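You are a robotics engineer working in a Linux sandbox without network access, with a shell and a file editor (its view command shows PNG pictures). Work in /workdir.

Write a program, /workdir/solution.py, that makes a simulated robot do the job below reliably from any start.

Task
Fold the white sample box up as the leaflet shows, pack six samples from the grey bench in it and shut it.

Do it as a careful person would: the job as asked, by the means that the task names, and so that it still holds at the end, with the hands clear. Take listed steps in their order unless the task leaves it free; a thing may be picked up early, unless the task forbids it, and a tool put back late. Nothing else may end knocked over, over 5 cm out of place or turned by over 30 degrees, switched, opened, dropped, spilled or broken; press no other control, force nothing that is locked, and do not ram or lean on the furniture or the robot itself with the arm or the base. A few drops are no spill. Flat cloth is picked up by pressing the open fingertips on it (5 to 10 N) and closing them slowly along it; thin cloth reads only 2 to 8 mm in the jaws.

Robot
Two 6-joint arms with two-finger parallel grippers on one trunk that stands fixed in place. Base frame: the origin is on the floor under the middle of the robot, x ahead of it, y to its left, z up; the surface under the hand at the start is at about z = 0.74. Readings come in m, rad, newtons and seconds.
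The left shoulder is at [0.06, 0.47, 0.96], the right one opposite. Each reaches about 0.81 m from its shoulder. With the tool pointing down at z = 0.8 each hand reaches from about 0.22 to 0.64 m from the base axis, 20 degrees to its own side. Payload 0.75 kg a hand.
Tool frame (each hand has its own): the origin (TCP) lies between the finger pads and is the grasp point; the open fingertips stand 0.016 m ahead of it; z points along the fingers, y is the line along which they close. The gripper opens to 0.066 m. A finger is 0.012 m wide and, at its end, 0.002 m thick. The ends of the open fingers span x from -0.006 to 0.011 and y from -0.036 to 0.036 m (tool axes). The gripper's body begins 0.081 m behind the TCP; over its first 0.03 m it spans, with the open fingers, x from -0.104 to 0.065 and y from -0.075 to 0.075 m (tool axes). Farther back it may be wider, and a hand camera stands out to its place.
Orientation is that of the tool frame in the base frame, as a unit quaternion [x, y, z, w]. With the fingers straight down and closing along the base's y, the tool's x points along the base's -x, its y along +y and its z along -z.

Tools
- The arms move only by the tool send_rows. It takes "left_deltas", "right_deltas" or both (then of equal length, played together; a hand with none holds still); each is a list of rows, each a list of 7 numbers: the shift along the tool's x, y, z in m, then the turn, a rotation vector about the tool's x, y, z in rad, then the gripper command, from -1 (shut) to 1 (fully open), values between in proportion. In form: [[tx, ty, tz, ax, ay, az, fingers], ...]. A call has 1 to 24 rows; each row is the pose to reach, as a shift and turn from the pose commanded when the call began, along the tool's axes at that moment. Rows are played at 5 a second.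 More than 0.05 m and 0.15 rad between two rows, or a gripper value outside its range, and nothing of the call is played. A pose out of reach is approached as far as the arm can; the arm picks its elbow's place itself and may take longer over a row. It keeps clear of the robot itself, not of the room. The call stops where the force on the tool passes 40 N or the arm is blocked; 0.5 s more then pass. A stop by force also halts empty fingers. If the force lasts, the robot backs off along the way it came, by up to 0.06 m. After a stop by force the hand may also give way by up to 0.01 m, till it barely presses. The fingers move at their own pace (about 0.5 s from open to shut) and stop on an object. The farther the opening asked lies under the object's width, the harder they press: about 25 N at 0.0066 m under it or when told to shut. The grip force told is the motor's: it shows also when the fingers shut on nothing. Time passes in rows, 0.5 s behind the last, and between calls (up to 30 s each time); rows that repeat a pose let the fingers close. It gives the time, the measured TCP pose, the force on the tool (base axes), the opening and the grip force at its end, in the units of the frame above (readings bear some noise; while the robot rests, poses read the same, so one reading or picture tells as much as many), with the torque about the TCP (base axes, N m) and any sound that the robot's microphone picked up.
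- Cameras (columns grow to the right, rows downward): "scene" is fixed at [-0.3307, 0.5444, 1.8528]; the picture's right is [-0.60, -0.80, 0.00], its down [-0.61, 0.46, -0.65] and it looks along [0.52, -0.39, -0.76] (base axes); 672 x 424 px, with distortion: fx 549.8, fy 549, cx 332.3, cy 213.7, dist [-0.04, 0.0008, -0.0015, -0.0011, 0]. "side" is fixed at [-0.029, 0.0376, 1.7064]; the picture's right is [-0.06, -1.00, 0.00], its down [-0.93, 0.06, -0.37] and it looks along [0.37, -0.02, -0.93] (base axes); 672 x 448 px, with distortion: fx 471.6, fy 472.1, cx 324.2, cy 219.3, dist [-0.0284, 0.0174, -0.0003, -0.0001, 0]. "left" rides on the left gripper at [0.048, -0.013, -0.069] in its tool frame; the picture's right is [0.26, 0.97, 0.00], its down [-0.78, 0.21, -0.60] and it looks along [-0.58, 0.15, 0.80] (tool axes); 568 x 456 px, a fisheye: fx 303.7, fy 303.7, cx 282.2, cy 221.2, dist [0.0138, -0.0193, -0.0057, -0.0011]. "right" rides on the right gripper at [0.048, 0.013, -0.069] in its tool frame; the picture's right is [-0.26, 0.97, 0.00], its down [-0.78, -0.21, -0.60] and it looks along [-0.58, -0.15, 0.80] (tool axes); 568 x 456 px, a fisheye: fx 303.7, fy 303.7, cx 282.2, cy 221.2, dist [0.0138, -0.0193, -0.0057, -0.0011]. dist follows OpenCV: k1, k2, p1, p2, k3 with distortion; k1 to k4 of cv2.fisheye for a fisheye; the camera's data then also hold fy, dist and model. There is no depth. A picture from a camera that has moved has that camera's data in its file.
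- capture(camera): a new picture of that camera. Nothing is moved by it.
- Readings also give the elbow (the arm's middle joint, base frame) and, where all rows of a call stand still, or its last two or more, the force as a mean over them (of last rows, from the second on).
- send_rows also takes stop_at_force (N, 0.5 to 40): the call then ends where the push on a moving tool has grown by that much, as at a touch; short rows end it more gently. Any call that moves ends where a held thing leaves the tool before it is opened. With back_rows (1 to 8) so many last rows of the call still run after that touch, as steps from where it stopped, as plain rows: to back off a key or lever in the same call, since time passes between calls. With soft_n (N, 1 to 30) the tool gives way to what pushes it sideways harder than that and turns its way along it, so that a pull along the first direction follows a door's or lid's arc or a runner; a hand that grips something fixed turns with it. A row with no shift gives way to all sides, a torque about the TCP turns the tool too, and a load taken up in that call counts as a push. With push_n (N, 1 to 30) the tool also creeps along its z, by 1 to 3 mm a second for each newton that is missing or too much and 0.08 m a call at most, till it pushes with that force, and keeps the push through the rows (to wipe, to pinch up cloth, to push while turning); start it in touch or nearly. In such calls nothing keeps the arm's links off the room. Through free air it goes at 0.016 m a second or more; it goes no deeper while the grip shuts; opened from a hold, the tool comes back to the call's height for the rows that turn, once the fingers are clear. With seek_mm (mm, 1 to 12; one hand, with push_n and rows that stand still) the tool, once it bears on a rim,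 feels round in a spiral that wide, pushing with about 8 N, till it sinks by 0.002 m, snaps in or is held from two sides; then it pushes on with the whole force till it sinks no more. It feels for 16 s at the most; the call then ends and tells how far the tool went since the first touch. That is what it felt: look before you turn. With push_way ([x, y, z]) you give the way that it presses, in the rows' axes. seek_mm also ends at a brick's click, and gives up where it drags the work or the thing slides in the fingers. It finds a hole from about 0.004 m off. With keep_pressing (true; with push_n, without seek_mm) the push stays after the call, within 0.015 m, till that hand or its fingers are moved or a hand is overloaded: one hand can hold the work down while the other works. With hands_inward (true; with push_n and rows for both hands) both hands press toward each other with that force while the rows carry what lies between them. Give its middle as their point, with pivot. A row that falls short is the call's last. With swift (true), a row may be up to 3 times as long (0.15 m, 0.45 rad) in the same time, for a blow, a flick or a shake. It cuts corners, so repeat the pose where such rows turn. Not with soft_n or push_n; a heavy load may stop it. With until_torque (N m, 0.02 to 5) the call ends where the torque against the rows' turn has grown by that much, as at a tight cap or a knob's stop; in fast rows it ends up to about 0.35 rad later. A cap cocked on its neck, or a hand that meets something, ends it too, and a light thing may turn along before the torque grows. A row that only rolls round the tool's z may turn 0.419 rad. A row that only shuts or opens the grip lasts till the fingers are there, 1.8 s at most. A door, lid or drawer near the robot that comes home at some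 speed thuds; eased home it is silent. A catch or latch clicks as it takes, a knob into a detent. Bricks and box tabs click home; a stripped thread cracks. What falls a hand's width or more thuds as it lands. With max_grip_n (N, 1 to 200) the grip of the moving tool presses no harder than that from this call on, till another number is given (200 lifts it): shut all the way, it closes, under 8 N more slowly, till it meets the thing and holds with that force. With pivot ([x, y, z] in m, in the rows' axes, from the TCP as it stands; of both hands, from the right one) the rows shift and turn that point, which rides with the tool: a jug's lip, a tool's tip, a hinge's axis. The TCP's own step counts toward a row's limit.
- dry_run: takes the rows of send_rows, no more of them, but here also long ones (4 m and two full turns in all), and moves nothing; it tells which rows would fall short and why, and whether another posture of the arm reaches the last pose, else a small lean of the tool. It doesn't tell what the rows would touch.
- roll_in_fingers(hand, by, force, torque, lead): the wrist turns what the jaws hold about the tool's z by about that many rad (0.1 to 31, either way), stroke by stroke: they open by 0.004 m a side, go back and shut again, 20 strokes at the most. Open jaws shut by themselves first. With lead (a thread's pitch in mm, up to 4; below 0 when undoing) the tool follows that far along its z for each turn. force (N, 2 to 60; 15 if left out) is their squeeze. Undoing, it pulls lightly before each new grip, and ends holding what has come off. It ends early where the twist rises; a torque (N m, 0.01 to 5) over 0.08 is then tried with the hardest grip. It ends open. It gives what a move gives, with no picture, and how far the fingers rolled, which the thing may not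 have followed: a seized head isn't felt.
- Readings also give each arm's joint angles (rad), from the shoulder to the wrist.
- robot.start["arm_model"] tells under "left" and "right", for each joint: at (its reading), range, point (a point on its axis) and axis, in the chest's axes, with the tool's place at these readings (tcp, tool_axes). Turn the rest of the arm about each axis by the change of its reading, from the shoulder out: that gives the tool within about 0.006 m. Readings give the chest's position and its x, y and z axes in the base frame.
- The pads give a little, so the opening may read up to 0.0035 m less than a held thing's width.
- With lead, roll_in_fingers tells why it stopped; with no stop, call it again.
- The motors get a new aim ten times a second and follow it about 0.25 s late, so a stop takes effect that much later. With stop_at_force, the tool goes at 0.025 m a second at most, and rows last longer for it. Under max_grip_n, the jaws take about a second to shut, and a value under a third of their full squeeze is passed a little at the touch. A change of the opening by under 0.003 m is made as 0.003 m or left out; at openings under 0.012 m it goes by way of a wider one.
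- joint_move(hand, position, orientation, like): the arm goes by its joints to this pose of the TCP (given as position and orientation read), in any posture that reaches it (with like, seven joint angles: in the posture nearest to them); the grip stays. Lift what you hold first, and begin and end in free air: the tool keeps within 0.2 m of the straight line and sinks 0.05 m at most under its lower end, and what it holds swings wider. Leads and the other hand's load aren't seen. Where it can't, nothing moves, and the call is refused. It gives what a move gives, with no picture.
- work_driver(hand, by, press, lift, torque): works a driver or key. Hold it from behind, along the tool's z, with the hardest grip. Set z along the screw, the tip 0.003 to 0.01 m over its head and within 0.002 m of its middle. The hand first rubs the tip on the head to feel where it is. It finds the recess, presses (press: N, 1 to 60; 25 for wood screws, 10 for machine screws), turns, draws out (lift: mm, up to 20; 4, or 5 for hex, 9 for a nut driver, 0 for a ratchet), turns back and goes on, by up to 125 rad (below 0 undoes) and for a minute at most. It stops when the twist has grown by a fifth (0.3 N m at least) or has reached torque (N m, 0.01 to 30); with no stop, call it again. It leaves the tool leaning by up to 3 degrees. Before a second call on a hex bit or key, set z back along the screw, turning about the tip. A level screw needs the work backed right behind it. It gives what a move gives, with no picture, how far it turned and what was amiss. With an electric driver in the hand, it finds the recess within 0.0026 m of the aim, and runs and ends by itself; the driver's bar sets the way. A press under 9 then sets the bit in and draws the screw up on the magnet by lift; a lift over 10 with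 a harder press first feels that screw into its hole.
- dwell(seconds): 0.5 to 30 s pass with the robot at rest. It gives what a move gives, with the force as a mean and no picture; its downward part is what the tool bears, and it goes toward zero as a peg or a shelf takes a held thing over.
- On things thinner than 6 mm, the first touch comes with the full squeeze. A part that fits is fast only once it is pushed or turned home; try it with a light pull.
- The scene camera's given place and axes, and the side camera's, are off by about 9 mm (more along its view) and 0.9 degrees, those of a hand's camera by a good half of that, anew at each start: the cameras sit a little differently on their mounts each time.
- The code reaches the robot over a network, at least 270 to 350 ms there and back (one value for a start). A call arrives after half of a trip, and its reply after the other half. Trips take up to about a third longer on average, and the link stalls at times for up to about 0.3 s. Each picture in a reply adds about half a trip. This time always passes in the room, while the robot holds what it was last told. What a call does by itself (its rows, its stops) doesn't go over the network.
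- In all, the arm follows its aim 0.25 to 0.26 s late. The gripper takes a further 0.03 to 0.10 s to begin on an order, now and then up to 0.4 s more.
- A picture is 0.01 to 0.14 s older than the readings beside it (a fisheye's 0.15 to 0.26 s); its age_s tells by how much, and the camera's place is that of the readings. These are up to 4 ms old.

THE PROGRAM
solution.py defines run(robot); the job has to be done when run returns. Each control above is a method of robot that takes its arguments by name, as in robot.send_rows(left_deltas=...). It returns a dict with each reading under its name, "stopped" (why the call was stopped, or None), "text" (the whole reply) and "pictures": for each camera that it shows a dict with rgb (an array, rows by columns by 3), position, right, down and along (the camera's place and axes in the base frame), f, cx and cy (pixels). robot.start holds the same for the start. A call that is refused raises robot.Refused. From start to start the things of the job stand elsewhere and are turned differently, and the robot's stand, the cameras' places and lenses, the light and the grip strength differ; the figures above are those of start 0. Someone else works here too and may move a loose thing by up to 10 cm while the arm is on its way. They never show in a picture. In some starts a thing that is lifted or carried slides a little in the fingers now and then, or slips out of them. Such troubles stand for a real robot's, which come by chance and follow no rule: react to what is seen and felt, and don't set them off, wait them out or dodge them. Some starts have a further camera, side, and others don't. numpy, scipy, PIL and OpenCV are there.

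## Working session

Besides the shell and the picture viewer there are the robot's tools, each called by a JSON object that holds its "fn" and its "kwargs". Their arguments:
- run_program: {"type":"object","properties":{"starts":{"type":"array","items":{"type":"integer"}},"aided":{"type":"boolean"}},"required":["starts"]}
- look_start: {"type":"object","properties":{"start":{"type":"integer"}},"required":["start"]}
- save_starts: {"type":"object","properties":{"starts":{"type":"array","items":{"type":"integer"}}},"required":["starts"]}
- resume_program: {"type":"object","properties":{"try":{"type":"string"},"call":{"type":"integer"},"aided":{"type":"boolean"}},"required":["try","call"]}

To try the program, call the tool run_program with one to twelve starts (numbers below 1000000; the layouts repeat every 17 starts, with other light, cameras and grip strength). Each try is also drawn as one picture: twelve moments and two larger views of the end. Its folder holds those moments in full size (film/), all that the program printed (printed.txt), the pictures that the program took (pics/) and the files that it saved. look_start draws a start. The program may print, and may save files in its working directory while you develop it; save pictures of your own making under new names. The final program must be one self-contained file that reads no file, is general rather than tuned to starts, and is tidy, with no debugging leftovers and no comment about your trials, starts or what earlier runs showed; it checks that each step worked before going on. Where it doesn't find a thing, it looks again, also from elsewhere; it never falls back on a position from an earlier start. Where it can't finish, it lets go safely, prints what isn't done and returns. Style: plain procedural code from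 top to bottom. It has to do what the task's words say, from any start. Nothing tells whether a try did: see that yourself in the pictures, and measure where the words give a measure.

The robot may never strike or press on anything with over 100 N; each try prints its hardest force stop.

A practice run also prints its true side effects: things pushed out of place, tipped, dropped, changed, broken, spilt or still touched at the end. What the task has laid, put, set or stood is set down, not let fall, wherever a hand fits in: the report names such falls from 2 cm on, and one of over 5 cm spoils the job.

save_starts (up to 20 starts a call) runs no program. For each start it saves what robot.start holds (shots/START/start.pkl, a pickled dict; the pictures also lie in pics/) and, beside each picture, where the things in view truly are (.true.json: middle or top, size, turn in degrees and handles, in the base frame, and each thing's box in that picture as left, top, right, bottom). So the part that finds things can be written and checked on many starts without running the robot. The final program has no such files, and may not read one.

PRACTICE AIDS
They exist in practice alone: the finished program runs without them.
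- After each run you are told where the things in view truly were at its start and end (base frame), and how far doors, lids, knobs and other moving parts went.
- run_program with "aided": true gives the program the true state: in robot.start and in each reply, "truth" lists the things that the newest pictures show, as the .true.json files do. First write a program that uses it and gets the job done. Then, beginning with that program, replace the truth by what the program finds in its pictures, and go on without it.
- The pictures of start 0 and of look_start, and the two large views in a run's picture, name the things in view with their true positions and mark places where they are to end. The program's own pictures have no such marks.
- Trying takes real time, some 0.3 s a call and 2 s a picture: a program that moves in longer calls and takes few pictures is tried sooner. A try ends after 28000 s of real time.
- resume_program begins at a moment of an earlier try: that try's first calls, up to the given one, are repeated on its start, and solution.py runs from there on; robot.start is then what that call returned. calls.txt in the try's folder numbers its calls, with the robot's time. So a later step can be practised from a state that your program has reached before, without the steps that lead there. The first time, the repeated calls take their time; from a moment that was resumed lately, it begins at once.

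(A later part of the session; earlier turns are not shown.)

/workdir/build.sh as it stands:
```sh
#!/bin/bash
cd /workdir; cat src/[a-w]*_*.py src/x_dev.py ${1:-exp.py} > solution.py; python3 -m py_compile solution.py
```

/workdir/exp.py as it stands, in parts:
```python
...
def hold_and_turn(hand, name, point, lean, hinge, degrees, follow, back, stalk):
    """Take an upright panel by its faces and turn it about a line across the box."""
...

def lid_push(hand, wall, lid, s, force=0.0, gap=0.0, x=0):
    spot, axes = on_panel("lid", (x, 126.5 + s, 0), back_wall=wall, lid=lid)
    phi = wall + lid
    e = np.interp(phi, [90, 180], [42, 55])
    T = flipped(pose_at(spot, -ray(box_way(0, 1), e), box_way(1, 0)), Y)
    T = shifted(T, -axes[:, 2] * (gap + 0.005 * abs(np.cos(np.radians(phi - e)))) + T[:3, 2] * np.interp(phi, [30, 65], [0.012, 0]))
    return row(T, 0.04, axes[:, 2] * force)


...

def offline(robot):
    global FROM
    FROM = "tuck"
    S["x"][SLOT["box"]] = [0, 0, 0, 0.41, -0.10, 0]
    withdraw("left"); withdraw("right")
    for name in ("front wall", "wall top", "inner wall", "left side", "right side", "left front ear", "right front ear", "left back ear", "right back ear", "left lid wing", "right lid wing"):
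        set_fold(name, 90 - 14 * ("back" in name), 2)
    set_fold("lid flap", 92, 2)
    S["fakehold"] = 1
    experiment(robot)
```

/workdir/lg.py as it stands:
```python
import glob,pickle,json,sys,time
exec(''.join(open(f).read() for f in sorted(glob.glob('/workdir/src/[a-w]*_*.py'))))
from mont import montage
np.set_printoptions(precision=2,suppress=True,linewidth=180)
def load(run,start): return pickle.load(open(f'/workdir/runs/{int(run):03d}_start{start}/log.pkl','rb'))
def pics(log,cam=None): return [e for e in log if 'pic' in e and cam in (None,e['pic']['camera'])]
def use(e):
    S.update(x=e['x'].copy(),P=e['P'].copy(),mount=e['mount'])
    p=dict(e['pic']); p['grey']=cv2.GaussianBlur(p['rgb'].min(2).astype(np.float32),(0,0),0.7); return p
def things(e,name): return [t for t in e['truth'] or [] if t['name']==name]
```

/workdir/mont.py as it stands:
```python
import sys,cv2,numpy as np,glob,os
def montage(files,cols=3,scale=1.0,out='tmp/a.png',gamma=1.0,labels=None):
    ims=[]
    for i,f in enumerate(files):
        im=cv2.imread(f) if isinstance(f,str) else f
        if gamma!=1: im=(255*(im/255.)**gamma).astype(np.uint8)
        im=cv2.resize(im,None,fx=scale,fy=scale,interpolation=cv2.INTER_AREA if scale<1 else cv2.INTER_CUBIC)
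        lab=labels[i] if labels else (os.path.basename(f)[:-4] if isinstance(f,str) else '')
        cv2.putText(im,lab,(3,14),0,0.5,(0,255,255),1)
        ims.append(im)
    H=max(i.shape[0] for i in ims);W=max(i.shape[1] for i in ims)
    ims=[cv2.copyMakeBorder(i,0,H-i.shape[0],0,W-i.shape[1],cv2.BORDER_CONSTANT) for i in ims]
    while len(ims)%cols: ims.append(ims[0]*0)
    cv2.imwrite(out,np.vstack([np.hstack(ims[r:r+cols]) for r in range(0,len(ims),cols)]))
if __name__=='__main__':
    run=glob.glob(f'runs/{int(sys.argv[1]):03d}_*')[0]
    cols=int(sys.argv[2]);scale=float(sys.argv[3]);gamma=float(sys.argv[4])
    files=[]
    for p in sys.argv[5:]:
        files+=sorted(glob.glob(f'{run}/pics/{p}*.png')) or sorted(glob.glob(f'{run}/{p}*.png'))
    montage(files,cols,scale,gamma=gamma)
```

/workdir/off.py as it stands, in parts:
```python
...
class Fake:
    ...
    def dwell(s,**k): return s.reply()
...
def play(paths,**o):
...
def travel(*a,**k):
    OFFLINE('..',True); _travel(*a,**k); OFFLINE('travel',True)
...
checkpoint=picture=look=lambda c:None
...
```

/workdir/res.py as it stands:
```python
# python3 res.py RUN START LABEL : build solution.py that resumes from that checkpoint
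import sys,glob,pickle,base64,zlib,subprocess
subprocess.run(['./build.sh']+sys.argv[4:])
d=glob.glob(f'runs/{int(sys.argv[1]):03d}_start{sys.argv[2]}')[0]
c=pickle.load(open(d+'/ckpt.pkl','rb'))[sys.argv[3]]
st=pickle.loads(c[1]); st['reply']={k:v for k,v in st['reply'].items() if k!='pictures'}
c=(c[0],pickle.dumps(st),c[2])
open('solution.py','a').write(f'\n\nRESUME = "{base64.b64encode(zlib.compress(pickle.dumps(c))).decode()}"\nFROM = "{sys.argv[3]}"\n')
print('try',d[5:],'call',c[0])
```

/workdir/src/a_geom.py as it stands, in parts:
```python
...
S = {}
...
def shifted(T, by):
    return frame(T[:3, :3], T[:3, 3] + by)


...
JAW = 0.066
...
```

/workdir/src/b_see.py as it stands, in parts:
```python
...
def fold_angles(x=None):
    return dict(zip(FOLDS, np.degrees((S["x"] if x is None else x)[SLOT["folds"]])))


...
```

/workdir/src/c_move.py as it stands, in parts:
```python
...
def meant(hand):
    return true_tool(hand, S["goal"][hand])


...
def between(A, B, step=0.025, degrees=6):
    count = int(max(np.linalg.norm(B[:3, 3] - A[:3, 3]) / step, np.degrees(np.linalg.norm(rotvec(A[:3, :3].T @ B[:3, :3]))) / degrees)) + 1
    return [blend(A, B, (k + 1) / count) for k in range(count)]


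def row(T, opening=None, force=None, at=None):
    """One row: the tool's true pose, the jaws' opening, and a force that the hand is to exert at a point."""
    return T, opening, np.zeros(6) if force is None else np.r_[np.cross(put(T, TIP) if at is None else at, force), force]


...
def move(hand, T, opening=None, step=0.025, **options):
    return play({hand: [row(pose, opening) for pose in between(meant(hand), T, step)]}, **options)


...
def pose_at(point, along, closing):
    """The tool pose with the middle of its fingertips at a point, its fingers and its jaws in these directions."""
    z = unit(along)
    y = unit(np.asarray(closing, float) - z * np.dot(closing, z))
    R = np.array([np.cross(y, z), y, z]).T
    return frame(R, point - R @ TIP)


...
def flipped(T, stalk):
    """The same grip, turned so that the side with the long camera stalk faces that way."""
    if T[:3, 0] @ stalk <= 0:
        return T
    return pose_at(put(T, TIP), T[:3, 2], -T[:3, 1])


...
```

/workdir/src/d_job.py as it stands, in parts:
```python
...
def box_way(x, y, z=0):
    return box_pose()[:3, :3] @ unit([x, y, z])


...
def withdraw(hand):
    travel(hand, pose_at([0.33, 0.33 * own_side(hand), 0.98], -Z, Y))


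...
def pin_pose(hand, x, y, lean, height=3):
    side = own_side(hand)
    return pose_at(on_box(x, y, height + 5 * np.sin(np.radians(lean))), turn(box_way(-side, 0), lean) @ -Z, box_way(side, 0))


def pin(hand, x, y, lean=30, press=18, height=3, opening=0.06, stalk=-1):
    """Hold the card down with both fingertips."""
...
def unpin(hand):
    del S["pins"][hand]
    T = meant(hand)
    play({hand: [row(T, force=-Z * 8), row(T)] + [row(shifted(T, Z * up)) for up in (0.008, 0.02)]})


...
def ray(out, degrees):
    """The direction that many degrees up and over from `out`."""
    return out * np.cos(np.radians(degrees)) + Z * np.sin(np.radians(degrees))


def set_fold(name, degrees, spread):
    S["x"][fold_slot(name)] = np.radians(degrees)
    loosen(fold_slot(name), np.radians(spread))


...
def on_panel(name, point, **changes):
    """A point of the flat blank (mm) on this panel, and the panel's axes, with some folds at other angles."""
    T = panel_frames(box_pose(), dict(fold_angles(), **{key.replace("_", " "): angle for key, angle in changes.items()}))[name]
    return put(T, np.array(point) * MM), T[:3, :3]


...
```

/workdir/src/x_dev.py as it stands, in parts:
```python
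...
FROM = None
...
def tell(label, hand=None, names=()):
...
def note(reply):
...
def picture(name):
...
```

{"fn": "resume_program", "kwargs": {"try": "049_start7", "call": 344, "aided": true}}

```text
start 7: the program ran to its end; ended at 874 s after 35 calls; force stops 0; side effects: sample box is still touched; picture: runs/050_start7/film.png
truly, at the start (base frame, m): white sample box middle [0.389, 0.145, 0.741], turned 8.0 degrees; sample middle [0.488, -0.149, 0.749], turned -88.0 degrees; white sample box inside top [0.389, 0.146, 0.743], turned 8.0 degrees; sample middle [0.519, -0.224, 0.749], turned -82.0 degrees; sample middle [0.422, -0.239, 0.749], turned -78.0 degrees; sample middle [0.321, -0.248, 0.749], turned -67.0 degrees; sample middle [0.405, -0.112, 0.749], turned -96.0 degrees; sample middle [0.318, -0.102, 0.749], turned -119.0 degrees; white sample box front wall middle [0.403, 0.041, 0.741], turned to -0.0 degrees (shut 90.0, open 0.0); white sample box left front ear middle [0.285, 0.023, 0.741], turned to -0.0 degrees (shut 90.0, open 0.0); white sample box wall top middle [0.406, 0.016, 0.741], turned to -0.0 degrees (shut 90.0, open 0.0); white sample box inner wall middle [0.41, -0.01, 0.741], turned to 0.0 degrees (shut 90.0, open 0.0); white sample box left side middle [0.271, 0.129, 0.741], turned to 0.0 degrees (shut 90.0, open 0.0); white sample box right front ear middle [0.521, 0.054, 0.741], turned to -0.0 degrees (shut 90.0, open 0.0); white sample box back wall middle [0.375, 0.248, 0.741], turned to -0.0 degrees (shut 90.0, open 0.0); white sample box right side middle [0.507, 0.16, 0.741], turned to 0.0 degrees (shut 90.0, open 0.0)
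truly, at the end (base frame, m): white sample box middle [0.405, -0.104, 0.741], turned 1.0 degrees; sample middle [0.591, -0.37, 0.749], turned -179.0 degrees; white sample box inside top [0.405, -0.102, 0.743], turned 1.0 degrees; sample middle [0.511, -0.37, 0.749], turned 179.0 degrees; sample middle [0.43, -0.371, 0.749], turned -177.0 degrees; sample middle [0.349, -0.372, 0.749], turned -178.0 degrees; sample middle [0.59, -0.294, 0.749], turned 179.0 degrees; sample middle [0.509, -0.294, 0.749], turned -179.0 degrees; white sample box inner wall middle [0.406, -0.178, 0.764], turned to 88.3 degrees (shut 90.0, open 0.0); white sample box front wall middle [0.406, -0.186, 0.764], turned to 89.3 degrees (shut 90.0, open 0.0); white sample box wall top middle [0.406, -0.182, 0.786], turned to 90.8 degrees (shut 90.0, open 0.0); white sample box left front ear middle [0.338, -0.183, 0.764], turned to 89.6 degrees (shut 90.0, open 0.0); white sample box right front ear middle [0.474, -0.181, 0.764], turned to 89.6 degrees (shut 90.0, open 0.0); white sample box lid flap middle [0.401, 0.166, 0.805], turned to 91.9 degrees (shut 90.0, open 0.0); white sample box left side middle [0.308, -0.105, 0.764], turned to 89.8 degrees (shut 90.0, open 0.0); white sample box lid middle [0.402, 0.096, 0.77], turned to -0.6 degrees (shut 90.0, open 0.0)
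truly, parts that move: white sample box front wall turns from 90 (shut) to 0 (open) degrees: -0 at the start, -0 to 89.4 on the way, 89.3 at the end; white sample box left front ear turns from 90 (shut) to 0 (open) degrees: -0 at the start, -0 to 89.6 on the way, 89.6 at the end; white sample box wall top turns from 90 (shut) to 0 (open) degrees: -0 at the start, -0 to 90.8 on the way, 90.8 at the end; white sample box inner wall turns from 90 (shut) to 0 (open) degrees: 0 at the start, 0 to 93.8 on the way, 88.3 at the end; white sample box left side turns from 90 (shut) to 0 (open) degrees: 0 at the start, 0 to 90.2 on the way, 89.8 at the end; white sample box right front ear turns from 90 (shut) to 0 (open) degrees: -0 at the start, -0 to 89.6 on the way, 89.6 at the end; white sample box back wall turns from 90 (shut) to 0 (open) degrees: -0 at the start, -5.8 to -0 on the way, -0.1 at the end; white sample box right side turns from 90 (shut) to 0 (open) degrees: 0 at the start, 0 to 89.2 on the way, 89.2 at the end
802s left back ear 60: box 406,-103,1 ls?=90 fw=89 lfe=90 lbe=74 wt=91 iw=88 rs?=89 rbe?=77 llw=87 rlw?=90 rfe?=90 lf?=92 |l -31,108,15 lag 2.1,1.7,-0.3 w50.4 g0 F-7,8,3
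805s left back ear 168: box 405,-103,1 lbe=168 |l -48,39,15 lag -0.4,1.2,-0.1 w50.4 g0 F-4,9,3
808s rest: box 405,-103,1 lbe=89 |l -30,94,55 lag 0.0,-1.9,-0.5 w50.4 g0 F2,-2,-5
   look left err 1,0,-0.4 lbe93/89
812s right back ear 60: box 405,-103,1  |l 32,105,16 lag -0.2,0.5,0.3 w50.4 g0 F-9,10,3
816s right back ear 168: box 405,-103,1 rbe=168 |l 52,40,17 lag 3.7,1.5,1.9 w50.4 g0 F-14,14,3
818s rest: box 405,-103,1 rbe=88 |l 29,94,54 lag -0.9,-1.6,-1.4 w50.4 g0 F0,-1,-5
   look right err 1,1,-0.4 lbe93/89 rbe93/88
ckpt ears 364
   look left err 1,1,-0.4 lbe93/89 rbe93/88
843s gripped: box 405,-104,1  |l -92,200,25 lag 1.2,0.4,0.2 w1.8 g32 F-1,3,3
847s turned 50: box 405,-104,1 bw=45 llw=90 |l -91,146,102 lag 2.4,7.0,-4.4 w1.8 g33 F-8,17,-2
852s let go: box 405,-104,1 llw=87 |l -96,179,121 lag -1.9,0.3,-1.1 w29.9 g0 F-1,0,-5
ckpt lifted 370
856s before: box 405,-104,1 bw=11
861s (40, 15): box 405,-104,1  |l -2,198,143 lag -1.9,-2.3,2.2 w39.8 g0 F-1,1,-5
864s (65, 13): box 405,-104,1  |l -1,131,175 lag -1.4,-2.7,2.0 w39.8 g0 F-8,7,1
867s (90, 12): box 405,-104,1  |l -1,56,180 lag -1.4,-1.7,0.4 w39.8 g0 F-9,9,-0
870s (90, 30): box 405,-104,1  |l -2,15,164 lag -2.3,-1.2,-0.9 w39.8 g0 F-9,11,1
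874s rest: box 405,-104,1 bw=14 |l -1,204,125 lag -1.0,-2.7,2.3 w39.8 g0 F2,-1,3
ckpt end 379
```

```bash
cd /workdir && python3 - <<'EOF'
from lg import *
L=pics(load(50,7))
for e in L[-2:]:
    use(e); print(e['pic']['camera'],{k:round(v) for k,v in fold_angles().items() if k in('lid','back wall','lid flap')},[t['name'][17:] for t in e['truth'] if t['name'].startswith('white')])
montage([(255*(e['pic']['rgb'][...,::-1]/255.)**0.7).astype(np.uint8) for e in L[-2:]],2,1.0)
EOF
```

```text
left {'back wall': 12, 'lid': 6, 'lid flap': 92} ['', 'inside', 'inner wall', 'front wall', 'wall top', 'lid flap', 'left front ear', 'right front ear', 'left side', 'right side']
scene {'back wall': 12, 'lid': 0, 'lid flap': 92} ['', 'inside', 'inner wall', 'front wall', 'wall top', 'left front ear', 'right front ear', 'lid flap', 'left side', 'lid']
```

View /workdir/tmp/a.png

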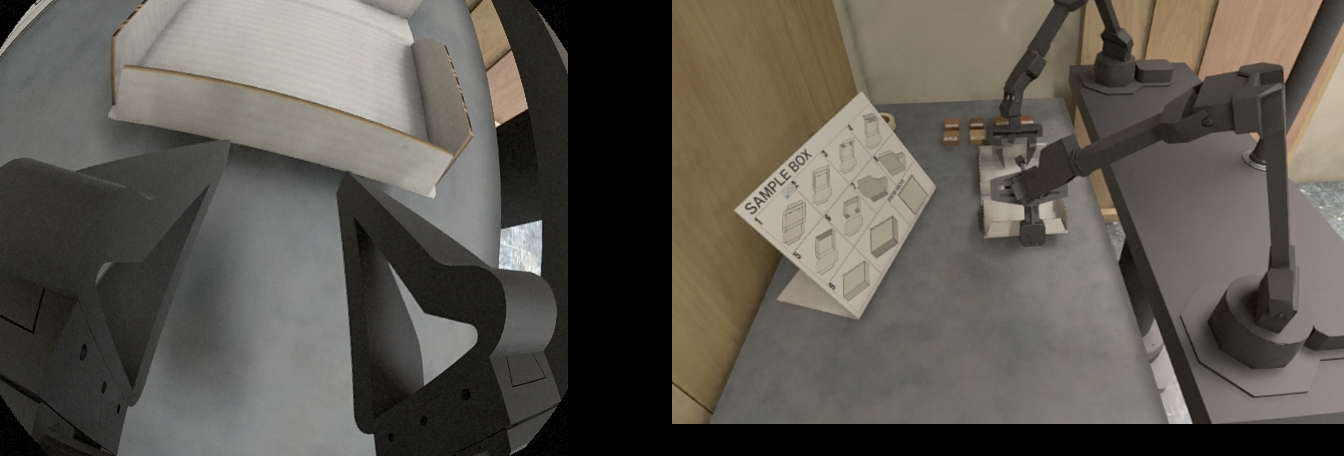

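```bash
cd /workdir
python3 - <<'EOF'
s=open('/workdir/exp.py').read()
i=s.index('def lid_push'); j=s.index('def offline')
s=s[:i]+'''def lid_push(hand, wall, lid, s, force=0.0, gap=0.0, x=-15):
    spot, axes = on_panel("lid", (x, 126.5 + s, 0), back_wall=wall, lid=lid)
    phi = wall + lid
    e = np.interp(phi, [60, 180], [35, 52])
    T = flipped(pose_at(spot, -ray(box_way(0, 1), e), box_way(1, 0)), -Y)
    T = shifted(T, -axes[:, 2] * (gap + 0.005 * abs(np.cos(np.radians(phi - e)))))
    return row(T, 0.05, axes[:, 2] * force)


def experiment(robot):
    if FROM == "ears":
        hold_and_turn("left", "left lid wing", (-116, 200, 1.5), 5, 81.5, 66, 0.17, 35, Y)
        checkpoint("lifted")
    if FROM in ("ears", "lifted"):
        set_fold("back wall", 24, 5); set_fold("lid", 0, 5)
        T = lid_push("left", 12, 0, 130)[0]
        travel("left", shifted(T, box_way(0, 0.8, 0.2) * 0.07), 0.05, height=0.17)
        tell("before")
        move("left", T, step=0.012)
        w, l, s = 12, 0, 130
        for stop in ((40, 0, 125), (70, 2, 115), (90, 8, 110), (90, 25, 110)):
            play({"left": [lid_push("left", *p, 2) for p in np.linspace((w, l, s), stop, 10)]})
            w, l, s = stop
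            tell(str(stop), "left")
        play({"left": [lid_push("left", *p) for p in np.linspace((w, l, s), (25, 0, 140), 16)]})
        tell("rest", "left")
        picture("scene")
        unpin("right")
        pin("right", 0, -75.5, 30, 20, 48, opening=0.06, stalk=-1)
        checkpoint("raised")
    w, l, s = 25, 0, 140
    for stop in ((60, 0, 100), (85, 10, 75), (90, 40, 75), (90, 60, 75), (90, 72, 75), (90, 78, 75), (90, 83, 75)):
        play({"left": [lid_push("left", *p, 3) for p in np.linspace((w, l, s), stop, 10)]})
        w, l, s = stop
        tell(str(stop), "left")
    checkpoint("down")
    picture("right")
    picture("scene")


'''+s[j:]
s=s.replace('FROM = "tuck"','FROM = "ears"').replace('''    set_fold("lid flap", 92, 2)
''','''    set_fold("lid flap", 92, 2)
    pin("right", 0, -30, 15, 22, opening=0.06, stalk=1)
''')
open('/workdir/exp.py','w').write(s)
EOF
python3 off.py; python3 res.py 50 7 ears
```

```text
  75 (40, 0, 125) slack 0.48l6 pitch 0.81l miss -0l bench 25l room 140l hands 209 box 51l fing 0l
  81 (70, 2, 115) slack 0.76l2 pitch 0.72l miss -0l bench 98l room 140l hands 144 box 26l fing 3l
 118 (60, 0, 100) slack 0.64l6 pitch 0.65r miss -0r bench 67l room 140l hands 202 box 10l fing 1l
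 124 (85, 10, 75) slack 0.62l2 pitch 0.64l miss -0l bench 117l room 140l hands 131 box 5l fing 33l
try 050_start7 call 364
```

{"fn": "resume_program", "kwargs": {"try": "050_start7", "call": 364, "aided": true}}

```text
start 7: the program ran to its end; ended at 914 s after 29 calls; force stops 0; side effects: sample box roll is still touched; sample box lid is still touched; sample box flap is still touched; picture: runs/051_start7/film.png
truly, at the start (base frame, m): white sample box middle [0.389, 0.145, 0.741], turned 8.0 degrees; sample middle [0.488, -0.149, 0.749], turned -88.0 degrees; white sample box inside top [0.389, 0.146, 0.743], turned 8.0 degrees; sample middle [0.519, -0.224, 0.749], turned -82.0 degrees; sample middle [0.422, -0.239, 0.749], turned -78.0 degrees; sample middle [0.321, -0.248, 0.749], turned -67.0 degrees; sample middle [0.405, -0.112, 0.749], turned -96.0 degrees; sample middle [0.318, -0.102, 0.749], turned -119.0 degrees; white sample box front wall middle [0.403, 0.041, 0.741], turned to -0.0 degrees (shut 90.0, open 0.0); white sample box left front ear middle [0.285, 0.023, 0.741], turned to -0.0 degrees (shut 90.0, open 0.0); white sample box wall top middle [0.406, 0.016, 0.741], turned to -0.0 degrees (shut 90.0, open 0.0); white sample box inner wall middle [0.41, -0.01, 0.741], turned to 0.0 degrees (shut 90.0, open 0.0); white sample box left side middle [0.271, 0.129, 0.741], turned to 0.0 degrees (shut 90.0, open 0.0); white sample box right front ear middle [0.521, 0.054, 0.741], turned to -0.0 degrees (shut 90.0, open 0.0); white sample box back wall middle [0.375, 0.248, 0.741], turned to -0.0 degrees (shut 90.0, open 0.0); white sample box right side middle [0.507, 0.16, 0.741], turned to 0.0 degrees (shut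 90.0, open 0.0)
truly, at the end (base frame, m): white sample box middle [0.405, -0.104, 0.741], turned 1.0 degrees; sample middle [0.591, -0.37, 0.749], turned -179.0 degrees; sample middle [0.511, -0.37, 0.749], turned 179.0 degrees; sample middle [0.43, -0.371, 0.749], turned -177.0 degrees; sample middle [0.349, -0.372, 0.749], turned -178.0 degrees; sample middle [0.59, -0.294, 0.749], turned 179.0 degrees; sample middle [0.509, -0.294, 0.749], turned -179.0 degrees; white sample box wall top middle [0.407, -0.182, 0.786], turned to 90.8 degrees (shut 90.0, open 0.0); white sample box lid flap middle [0.406, -0.17, 0.79], turned to 108.7 degrees (shut 90.0, open 0.0); white sample box lid middle [0.405, -0.097, 0.797], turned to 82.6 degrees (shut 90.0, open 0.0); white sample box inner wall middle [0.407, -0.178, 0.764], turned to 88.3 degrees (shut 90.0, open 0.0); white sample box front wall middle [0.407, -0.185, 0.764], turned to 89.3 degrees (shut 90.0, open 0.0); white sample box back wall middle [0.404, -0.022, 0.764], turned to 89.3 degrees (shut 90.0, open 0.0); white sample box left lid wing middle [0.313, -0.104, 0.781], turned to 87.6 degrees (shut 90.0, open 0.0); white sample box left side middle [0.309, -0.105, 0.764], turned to 89.7 degrees (shut 90.0, open 0.0); white sample box right lid wing middle [0.497, -0.101, 0.781], turned to 90.3 degrees (shut 90.0, open 0.0)
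truly, parts that move: white sample box front wall turns from 90 (shut) to 0 (open) degrees: -0 at the start, -0 to 89.4 on the way, 89.3 at the end; white sample box left front ear turns from 90 (shut) to 0 (open) degrees: -0 at the start, -0 to -0 on the way, -0 at the end; white sample box wall top turns from 90 (shut) to 0 (open) degrees: -0 at the start, -0 to 90.8 on the way, 90.8 at the end; white sample box inner wall turns from 90 (shut) to 0 (open) degrees: 0 at the start, 0 to 93.8 on the way, 88.3 at the end; white sample box left side turns from 90 (shut) to 0 (open) degrees: 0 at the start, 0 to 89.9 on the way, 89.7 at the end; white sample box right front ear turns from 90 (shut) to 0 (open) degrees: -0 at the start, -0 to -0 on the way, -0 at the end; white sample box back wall turns from 90 (shut) to 0 (open) degrees: -0 at the start, -0.1 to 90.6 on the way, 89.3 at the end; white sample box right side turns from 90 (shut) to 0 (open) degrees: 0 at the start, 0 to 89.2 on the way, 89.2 at the end
   look left err 1,1,-0.4 rbe93/88
843s gripped: box 405,-104,1 ls=90 fw?=89 lfe?=90 lbe=89 wt=91 iw=88 rs=89 rbe?=88 llw=89 rlw?=90 rfe?=90 lf=92 |l -92,201,25 lag 1.8,0.8,0.1 w1.8 g33 F0,-0,3
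847s turned 66: box 405,-104,1 bw=61 llw=90 |l -91,113,116 lag 2.7,5.7,-2.6 w1.8 g34 F-10,22,-1
852s let go: box 405,-104,1 bw=18 llw=87 |l -95,164,137 lag -1.3,0.1,-1.4 w29.9 g0 F-1,-0,-5
ckpt lifted 370
862s before: box 405,-104,1 
867s (40, 0, 125): box 405,-104,1 bw=41 l=4 |l -15,214,108 lag -0.1,-1.6,1.8 w49.9 g0 F-1,1,-6
870s (70, 2, 115): box 405,-104,1 bw=66 l=9 |l -15,137,153 lag -0.3,-0.6,2.0 w49.9 g0 F-7,7,1
873s (90, 8, 110): box 405,-104,1 bw=89 |l -16,69,157 lag -0.7,-1.0,1.2 w49.9 g0 F-8,10,1
876s (90, 25, 110): box 405,-104,1 l=24 |l -15,38,148 lag 0.4,0.5,0.2 w49.9 g0 F-7,10,1
880s rest: box 405,-104,1 bw=42 l=8 |l -17,250,75 lag -1.9,-2.3,1.2 w49.9 g0 F1,-2,4
   look right err 0,0,-0.2 bw21/42 rbe93/88
ckpt raised 384
896s (60, 0, 100): box 405,-103,1 bw=56 |l -20,156,128 lag -4.8,-3.7,3.9 w49.9 g0 F-7,6,2
898s (85, 10, 75): box 405,-103,1 bw=85 l=13 |l -18,81,123 lag -3.1,-2.4,1.1 w49.9 g0 F-7,9,3
901s (90, 40, 75): box 405,-103,1 bw=91 l=39 |l -14,35,105 lag 0.7,0.1,-0.7 w49.9 g0 F-7,11,3
904s (90, 60, 75): box 405,-104,1 lbe=90 l=59 |l -15,18,85 lag 0.4,0.6,-1.0 w49.9 g0 F-7,11,2
907s (90, 72, 75): box 405,-104,1 l=70 lf=101 |l -14,13,73 lag 1.0,1.6,0.2 w49.9 g0 F-6,10,6
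910s (90, 78, 75): box 405,-104,1 l=79 lf=106 |l -14,11,64 lag 1.0,2.0,-1.5 w49.9 g0 F-4,8,4
913s (90, 83, 75): box 405,-104,1 l=83 lf=109 |l -14,9,60 lag 1.5,1.2,0.7 w49.9 g0 F-8,13,8
ckpt down 391
ckpt end 393
```

```bash
cd /workdir
python3 - <<'EOF'
s=open('/workdir/exp.py').read()
i=s.index('def experiment'); j=s.index('def offline')
s=s[:i]+'''def experiment(robot):
    S["pins"]["left"] = S["aim"]["left"], 2 * S["opening"]["left"] / JAW - 1
    del S["pins"]["right"]
    T = meant("right")
    play({"right": [row(T, force=-Z * 8), row(T)] + [row(shifted(T, box_way(0, -0.6, 0.8) * up)) for up in (0.008, 0.02, 0.035, 0.05)]})
    tell("right off", "right")
    T = flipped(pin_pose("right", 0, -58, 30, 48), -Y)
    T = flipped(pin_pose("right", 0, -58, 30, 48), Y)
    rows = [row(P) for P in between(meant("right"), shifted(T, Z * 0.035), 0.01) + between(shifted(T, Z * 0.035), T, 0.004)]
    play({"right": rows + [row(T, force=-Z * f) for f in (5, 10, 15, 20, 20)]})
    tell("pressed", "right")
    S["pins"]["right"] = S["aim"]["right"], 2 * S["opening"]["right"] / JAW - 1
    del S["pins"]["left"]
    move("left", shifted(meant("left"), box_way(0, 1, 1) * 0.06), step=0.01)
    tell("left off", "right")
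    unpin("right")
    tell("right off", "right")
    move("right", shifted(meant("right"), box_way(0, -1, 1) * 0.1))
    note(S["robot"].dwell(seconds=10))
    tell("10 s", "right")
    withdraw("left"); withdraw("right")
    picture("scene")
    tell("end")


'''+s[j:]
open('/workdir/exp.py','w').write(s)
EOF
python3 res.py 51 7 down
```

```text
try 051_start7 call 391
```

{"fn": "resume_program", "kwargs": {"try": "051_start7", "call": 391, "aided": true}}

```text
start 7: the program ran to its end; ended at 945 s after 9 calls; force stops 0; side effects: none; picture: runs/052_start7/film.png
truly, at the start (base frame, m): white sample box middle [0.389, 0.145, 0.741], turned 8.0 degrees; sample middle [0.488, -0.149, 0.749], turned -88.0 degrees; white sample box inside top [0.389, 0.146, 0.743], turned 8.0 degrees; sample middle [0.519, -0.224, 0.749], turned -82.0 degrees; sample middle [0.422, -0.239, 0.749], turned -78.0 degrees; sample middle [0.321, -0.248, 0.749], turned -67.0 degrees; sample middle [0.405, -0.112, 0.749], turned -96.0 degrees; sample middle [0.318, -0.102, 0.749], turned -119.0 degrees; white sample box front wall middle [0.403, 0.041, 0.741], turned to -0.0 degrees (shut 90.0, open 0.0); white sample box left front ear middle [0.285, 0.023, 0.741], turned to -0.0 degrees (shut 90.0, open 0.0); white sample box wall top middle [0.406, 0.016, 0.741], turned to -0.0 degrees (shut 90.0, open 0.0); white sample box inner wall middle [0.41, -0.01, 0.741], turned to 0.0 degrees (shut 90.0, open 0.0); white sample box left side middle [0.271, 0.129, 0.741], turned to 0.0 degrees (shut 90.0, open 0.0); white sample box right front ear middle [0.521, 0.054, 0.741], turned to -0.0 degrees (shut 90.0, open 0.0); white sample box back wall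 middle [0.375, 0.248, 0.741], turned to -0.0 degrees (shut 90.0, open 0.0); white sample box right side middle [0.507, 0.16, 0.741], turned to 0.0 degrees (shut 90.0, open 0.0)
truly, at the end (base frame, m): white sample box middle [0.405, -0.109, 0.741], turned 1.0 degrees; sample middle [0.591, -0.37, 0.749], turned -179.0 degrees; white sample box inside top [0.405, -0.107, 0.743], turned 1.0 degrees; sample middle [0.511, -0.37, 0.749], turned 179.0 degrees; sample middle [0.43, -0.371, 0.749], turned -177.0 degrees; sample middle [0.349, -0.372, 0.749], turned -178.0 degrees; sample middle [0.59, -0.294, 0.749], turned 179.0 degrees; sample middle [0.509, -0.294, 0.749], turned -179.0 degrees; white sample box wall top middle [0.406, -0.187, 0.786], turned to 90.7 degrees (shut 90.0, open 0.0); white sample box left front ear middle [0.338, -0.188, 0.764], turned to 89.6 degrees (shut 90.0, open 0.0); white sample box front wall middle [0.406, -0.191, 0.764], turned to 89.3 degrees (shut 90.0, open 0.0); white sample box inner wall middle [0.406, -0.183, 0.764], turned to 88.3 degrees (shut 90.0, open 0.0); white sample box lid flap middle [0.404, -0.064, 0.917], turned to 91.4 degrees (shut 90.0, open 0.0); white sample box left side middle [0.308, -0.11, 0.764], turned to 89.7 degrees (shut 90.0, open 0.0); white sample box left lid wing middle [0.311, -0.042, 0.848], turned to 87.4 degrees (shut 90.0, open 0.0); white sample box lid middle [0.403, -0.024, 0.85], turned to 55.5 degrees (shut 90.0, open 0.0)
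truly, parts that move: white sample box front wall turns from 90 (shut) to 0 (open) degrees: -0 at the start, -0 to 89.4 on the way, 89.3 at the end; white sample box left front ear turns from 90 (shut) to 0 (open) degrees: -0 at the start, -0 to 89.6 on the way, 89.6 at the end; white sample box wall top turns from 90 (shut) to 0 (open) degrees: -0 at the start, -0 to 90.8 on the way, 90.7 at the end; white sample box inner wall turns from 90 (shut) to 0 (open) degrees: 0 at the start, 0 to 88.3 on the way, 88.3 at the end; white sample box left side turns from 90 (shut) to 0 (open) degrees: 0 at the start, 0 to 89.8 on the way, 89.7 at the end; white sample box right front ear turns from 90 (shut) to 0 (open) degrees: -0 at the start, -0 to -0 on the way, -0 at the end; white sample box back wall turns from 90 (shut) to 0 (open) degrees: -0 at the start, -0 to 90.6 on the way, 68.2 at the end; white sample box right side turns from 90 (shut) to 0 (open) degrees: 0 at the start, 0 to 89.4 on the way, 89.4 at the end
915s right off: box 405,-103,1 ls=90 fw=89 bw=89 lfe?=90 lbe?=90 wt=91 iw=88 rs?=89 l=85 rbe?=88 llw=88 rlw?=90 rfe?=90 lf=93 |r 0,-104,90 lag 0.4,1.9,-0.1 w59.8 g0 F8,4,-4
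919s pressed: box 405,-103,1 l=92 |r -2,-61,43 lag -1.8,-3.0,-7.4 w60.0 g1 F4,3,15
921s left off: box 405,-103,1 lf=92 |r -2,-61,43 lag -1.9,-3.1,-7.4 w60.0 g1 F5,3,14
923s right off: box 404,-103,1 bw=87 l=85 |r -2,-57,70 lag -2.0,1.5,-0.4 w59.8 g0 F-1,-0,-5
935s 10 s: box 405,-108,1 bw=68 l=60 |r -1,-129,140 lag -1.1,-0.7,-1.0 w59.8 g0 F4,3,-3
944s end: box 405,-109,1 bw=53 l=56
ckpt end 400
```

```bash
cd /workdir
python3 - <<'EOF'
import pickle,json,glob
L=pickle.load(open('runs/052_start7/log.pkl','rb'))
seen={}
for f in glob.glob('shots/*/pics/*.true.json'):
    for t in json.load(open(f))['things']:
        seen.setdefault(t['name'],t)
for n,t in seen.items():
    if 'lid' in n or 'white' not in n or 'back' in n: print({k:v for k,v in t.items() if k!='box'})
for e in L:
    r=e.get('r') or e
    print(round(r['clock'],1), [(t['name'][17:] or 'box', t.get('now',t.get('tilt'))) for t in r['truth'] if 'lid' in t['name'] or 'back w' in t['name']])
print(L[1]['r']['text'])
EOF
python3 - <<'EOF'
import cv2
im=cv2.imread('/workdir/runs/052_start7/film.png'); print(im.shape)
import glob
print(glob.glob('/workdir/runs/00[1-6]*/pics/*left.png')[:40])
EOF
```

```text
{'name': 'sample', 'centre': [0.486, -0.097, 0.749], 'size': [0.046, 0.056, 0.018], 'yaw': -110.0, 'tilt': 0, 'foot_top_z': [0.74, 0.758]}
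{'name': 'white sample box left back ear', 'centre': [0.305, 0.314, 0.741], 'handles': [[0.308, 0.335, 0.741]], 'moves': 'turns', 'axis': [0.96, 0.29, 0.0], 'pivot': [0.311, 0.289, 0.741], 'now': 0.0, 'shut_open': [90.0, 0.0]}
{'name': 'white sample box back wall', 'centre': [0.418, 0.349, 0.741], 'moves': 'turns', 'axis': [0.96, 0.29, 0.0], 'pivot': [0.425, 0.327, 0.741], 'now': -0.0, 'shut_open': [90.0, 0.0]}
{'name': 'white sample box left lid wing', 'centre': [0.263, 0.373, 0.741], 'handles': [[0.249, 0.378, 0.741]], 'moves': 'turns', 'axis': [-0.34, 0.94, 0.0], 'pivot': [0.28, 0.376, 0.741], 'now': 0.0, 'shut_open': [90.0, 0.0]}
{'name': 'white sample box right back ear', 'centre': [0.544, 0.325, 0.741], 'handles': [[0.546, 0.344, 0.741]], 'moves': 'turns', 'axis': [0.94, -0.33, 0.0], 'pivot': [0.536, 0.301, 0.741], 'now': 0.0, 'shut_open': [90.0, 0.0]}
{'name': 'white sample box lid', 'centre': [0.464, 0.458, 0.741], 'moves': 'turns', 'axis': [0.94, -0.33, 0.0], 'pivot': [0.439, 0.386, 0.741], 'now': 0.0, 'shut_open': [90.0, 0.0]}
{'name': 'white sample box right lid wing', 'centre': [0.568, 0.425, 0.741], 'handles': [[0.583, 0.431, 0.741]], 'moves': 'turns', 'axis': [-0.33, -0.94, 0.0], 'pivot': [0.551, 0.428, 0.741], 'now': 0.0, 'shut_open': [90.0, 0.0]}
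914.6 [('lid', 85.0), ('lid flap', 93.1), ('back wall', 89.3), ('left lid wing', 87.6)]
919.2 [('lid', 92.0), ('lid flap', 91.7), ('back wall', 90.6), ('left lid wing', 87.6)]
921.3 [('lid flap', 91.5), ('lid', 92.0), ('back wall', 90.6)]
922.9 [('lid flap', 91.4), ('lid', 85.0), ('back wall', 87.1)]
924.6 [('lid', 59.7), ('lid flap', 91.4), ('left lid wing', 87.5), ('back wall', 69.5), ('right lid wing', 90.2)]
935.4 [('lid', 59.9), ('lid flap', 91.4), ('left lid wing', 87.5), ('back wall', 68.2), ('right lid wing', 90.2)]
939.8 [('lid flap', 91.4), ('lid', 55.5)]
944.1 [('lid flap', 91.4), ('left lid wing', 87.4), ('lid', 55.5)]
944.1 [('lid flap', 91.4), ('left lid wing', 87.4), ('lid', 55.5)]
clock: 919.2
left_position: [0.3949, -0.0834, 0.8121]
left_orientation: [0.638, 0.695, -0.251, 0.217]
left_force: [-4.7, 7.1, 2.0]
left_ft_torque: [-0.08, -0.05, 0.03]
left_width: 0.0499
left_grasp_force: 0.1
left_joint angles: [0.902, 0.918, 0.0, 1.091, 0.672, 0.702, -1.012]
left_elbow: [0.23, 0.255, 1.095]
right_position: [0.4093, -0.1689, 0.8044]
right_orientation: [0.69, -0.673, -0.181, -0.195]
right_force: [4.4, 2.6, 14.7]
right_ft_torque: [0.12, -0.1, -0.11]
right_width: 0.06
right_grasp_force: 0.9
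right_joint angles: [0.52, 0.497, 0.0, 1.894, 0.841, 0.627, -1.742]
right_elbow: [0.2299, -0.3728, 1.1949]
left joints allow a turn about the tool's z of: [1.92, -4.014]
right joints allow a turn about the tool's z of: [4.712, -1.222]
chest position: [-0.0001, 0.0002, 0.9601]
chest axes: [[1.0, 0.0, 0.0002], [0.0, 1.0, -0.0001], [-0.0002, 0.0001, 1.0]]
(1000, 1280, 3)
['/workdir/runs/005_start1/pics/014_left.png', '/workdir/runs/005_start1/pics/000_left.png', '/workdir/runs/005_start1/pics/008_left.png', '/workdir/runs/005_start1/pics/049_left.png', '/workdir/runs/005_start1/pics/011_left.png', '/workdir/runs/005_start1/pics/006_left.png', '/workdir/runs/005_start1/pics/040_left.png', '/workdir/runs/005_start1/pics/053_left.png', '/workdir/runs/005_start1/pics/060_left.png', '/workdir/runs/002_start0/pics/002_left.png', '/workdir/runs/002_start0/pics/000_left.png', '/workdir/runs/002_start0/pics/004_left.png', '/workdir/runs/002_start0/pics/011_left.png', '/workdir/runs/002_start0/pics/018_left.png', '/workdir/runs/002_start0/pics/013_left.png', '/workdir/runs/002_start0/pics/007_left.png', '/workdir/runs/002_start0/pics/009_left.png', '/workdir/runs/002_start0/pics/016_left.png', '/workdir/runs/004_start1/pics/168_left.png', '/workdir/runs/004_start1/pics/077_left.png', '/workdir/runs/004_start1/pics/188_left.png', '/workdir/runs/004_start1/pics/002_left.png', '/workdir/runs/004_start1/pics/070_left.png', '/workdir/runs/004_start1/pics/044_left.png', '/workdir/runs/004_start1/pics/184_left.png', '/workdir/runs/004_start1/pics/127_left.png', '/workdir/runs/004_start1/pics/131_left.png', '/workdir/runs/004_start1/pics/099_left.png', '/workdir/runs/004_start1/pics/104_left.png', '/workdir/runs/004_start1/pics/102_left.png', '/workdir/runs/004_start1/pics/047_left.png', '/workdir/runs/004_start1/pics/097_left.png',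 '/workdir/runs/004_start1/pics/153_left.png', '/workdir/runs/004_start1/pics/000_left.png', '/workdir/runs/004_start1/pics/160_left.png', '/workdir/runs/004_start1/pics/107_left.png', '/workdir/runs/004_start1/pics/146_left.png', '/workdir/runs/004_start1/pics/197_left.png', '/workdir/runs/004_start1/pics/015_left.png', '/workdir/runs/004_start1/pics/194_left.png']
```

View /workdir/runs/052_start7/film.png

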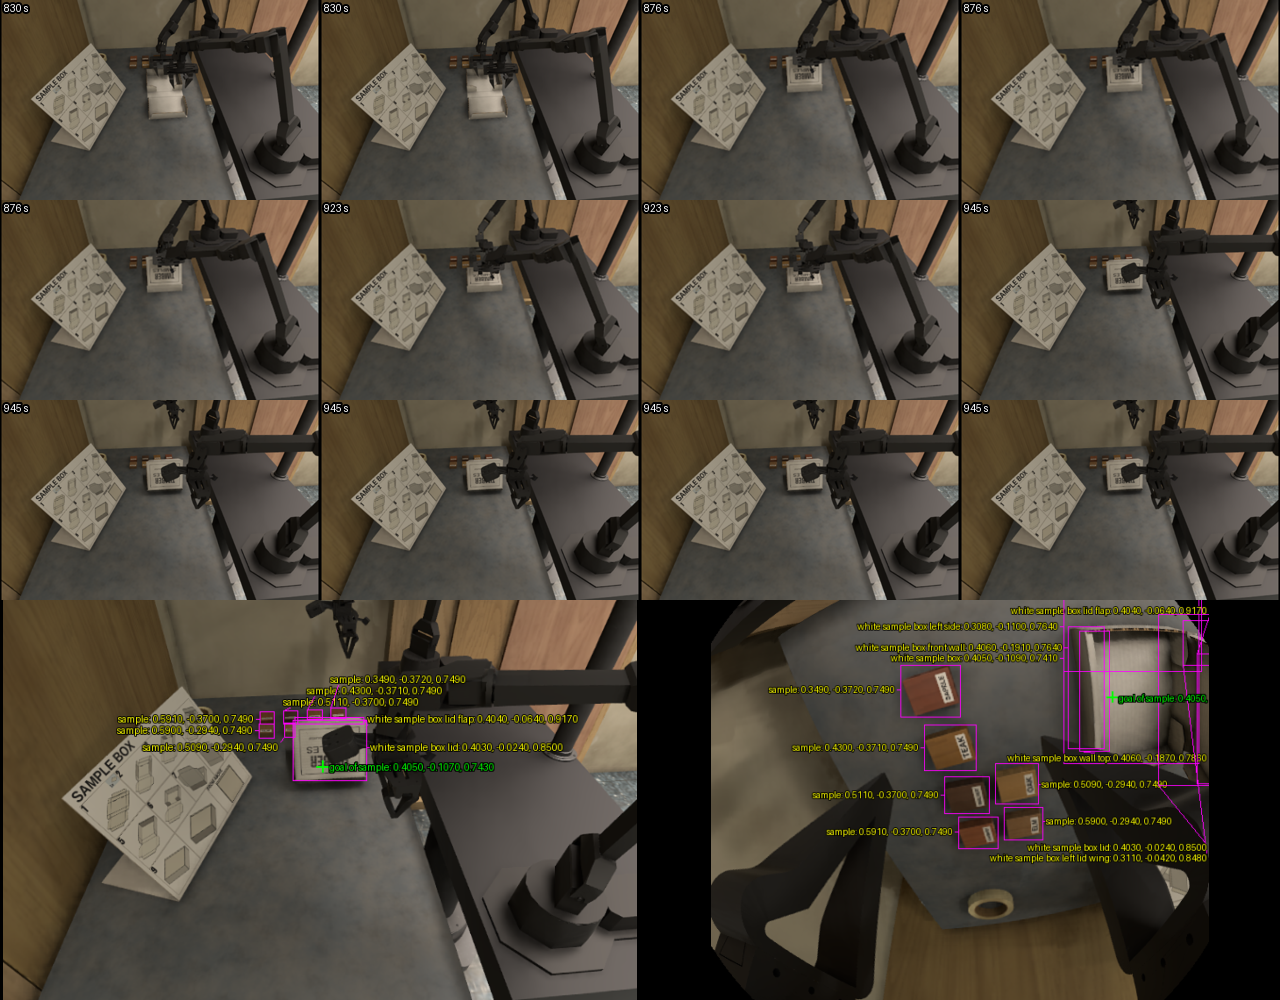

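```bash
cd /workdir && python3 mont.py 2 5 0.45 0.8 0; ls runs/002_start0/pics runs/003*/pics | grep png | tr '\n' ' '
```

```text
000_left.png 000_right.png 000_scene.png 000_side.png 002_left.png 004_left.png 007_left.png 009_left.png 011_left.png 013_left.png 016_left.png 018_left.png 019_side.png 000_left.png 000_right.png 000_scene.png 000_side.png 004_left.png 007_left.png 009_left.png 011_left.png 014_left.png 016_left.png 020_left.png 021_right.png 023_left.png 024_right.png 027_left.png 028_right.png 030_left.png 031_right.png 034_left.png 035_right.png 038_left.png 039_right.png 
```

View /workdir/tmp/a.png

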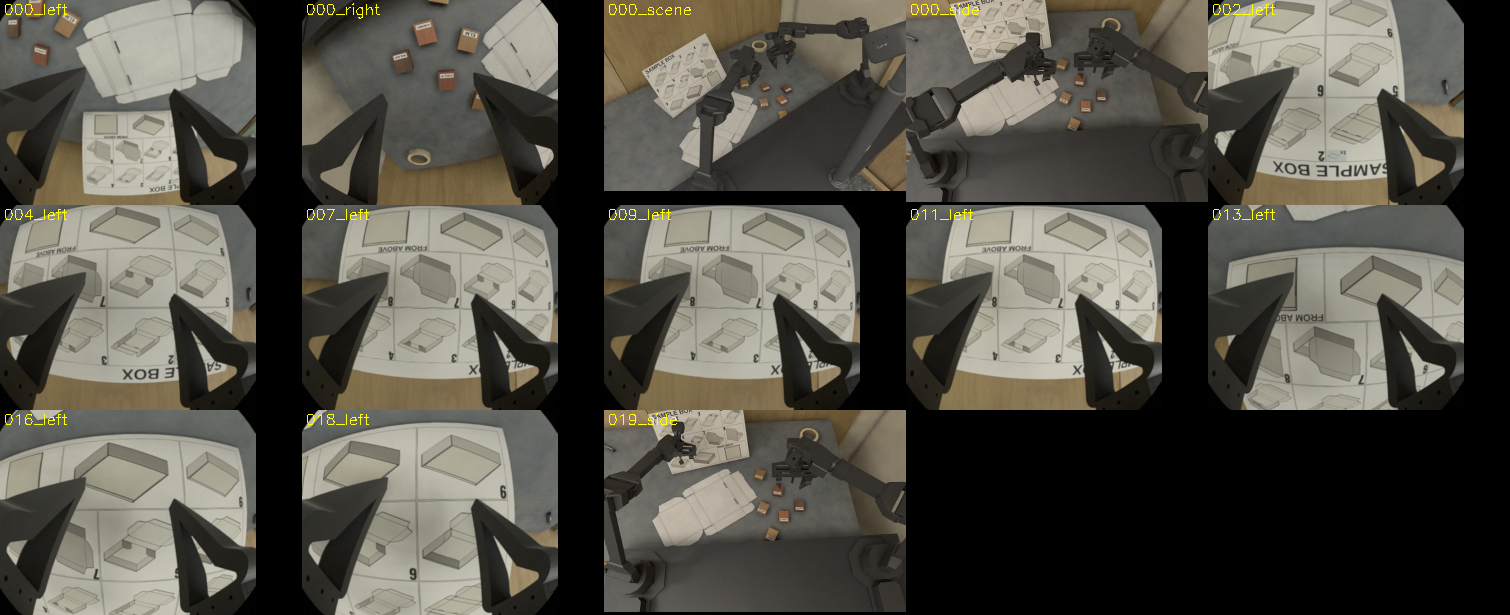

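```bash
cd /workdir && python3 - <<'EOF'
s=open('/workdir/exp.py').read()
s=s.replace('''    tell("left off", "right")
    unpin("right")
    tell("right off", "right")
    move("right", shifted(meant("right"), box_way(0, -1, 1) * 0.1))
    note(S["robot"].dwell(seconds=10))
    tell("10 s", "right")
    withdraw("left"); withdraw("right")
''','''    move("left", shifted(meant("left"), box_way(0, 1, 0.3) * 0.12), step=0.02)
    tell("left off", "right")
    play({"right": [row(T, force=-Z * f) for f in (25, 30, 30)]})
    tell("hard", "right")
    for _ in range(6):
        note(S["robot"].dwell(seconds=30))
    tell("held", "right")
    unpin("right")
    tell("right off", "right")
    move("right", shifted(meant("right"), box_way(0, -1, 0.1) * 0.14))
    tell("clear", "right")
    for _ in range(2):
        note(S["robot"].dwell(seconds=15))
        tell("15 s", names=("lid", "back wall"))
''')
open('/workdir/exp.py','w').write(s)
EOF
python3 res.py 51 7 down
```

```text
try 051_start7 call 391
```

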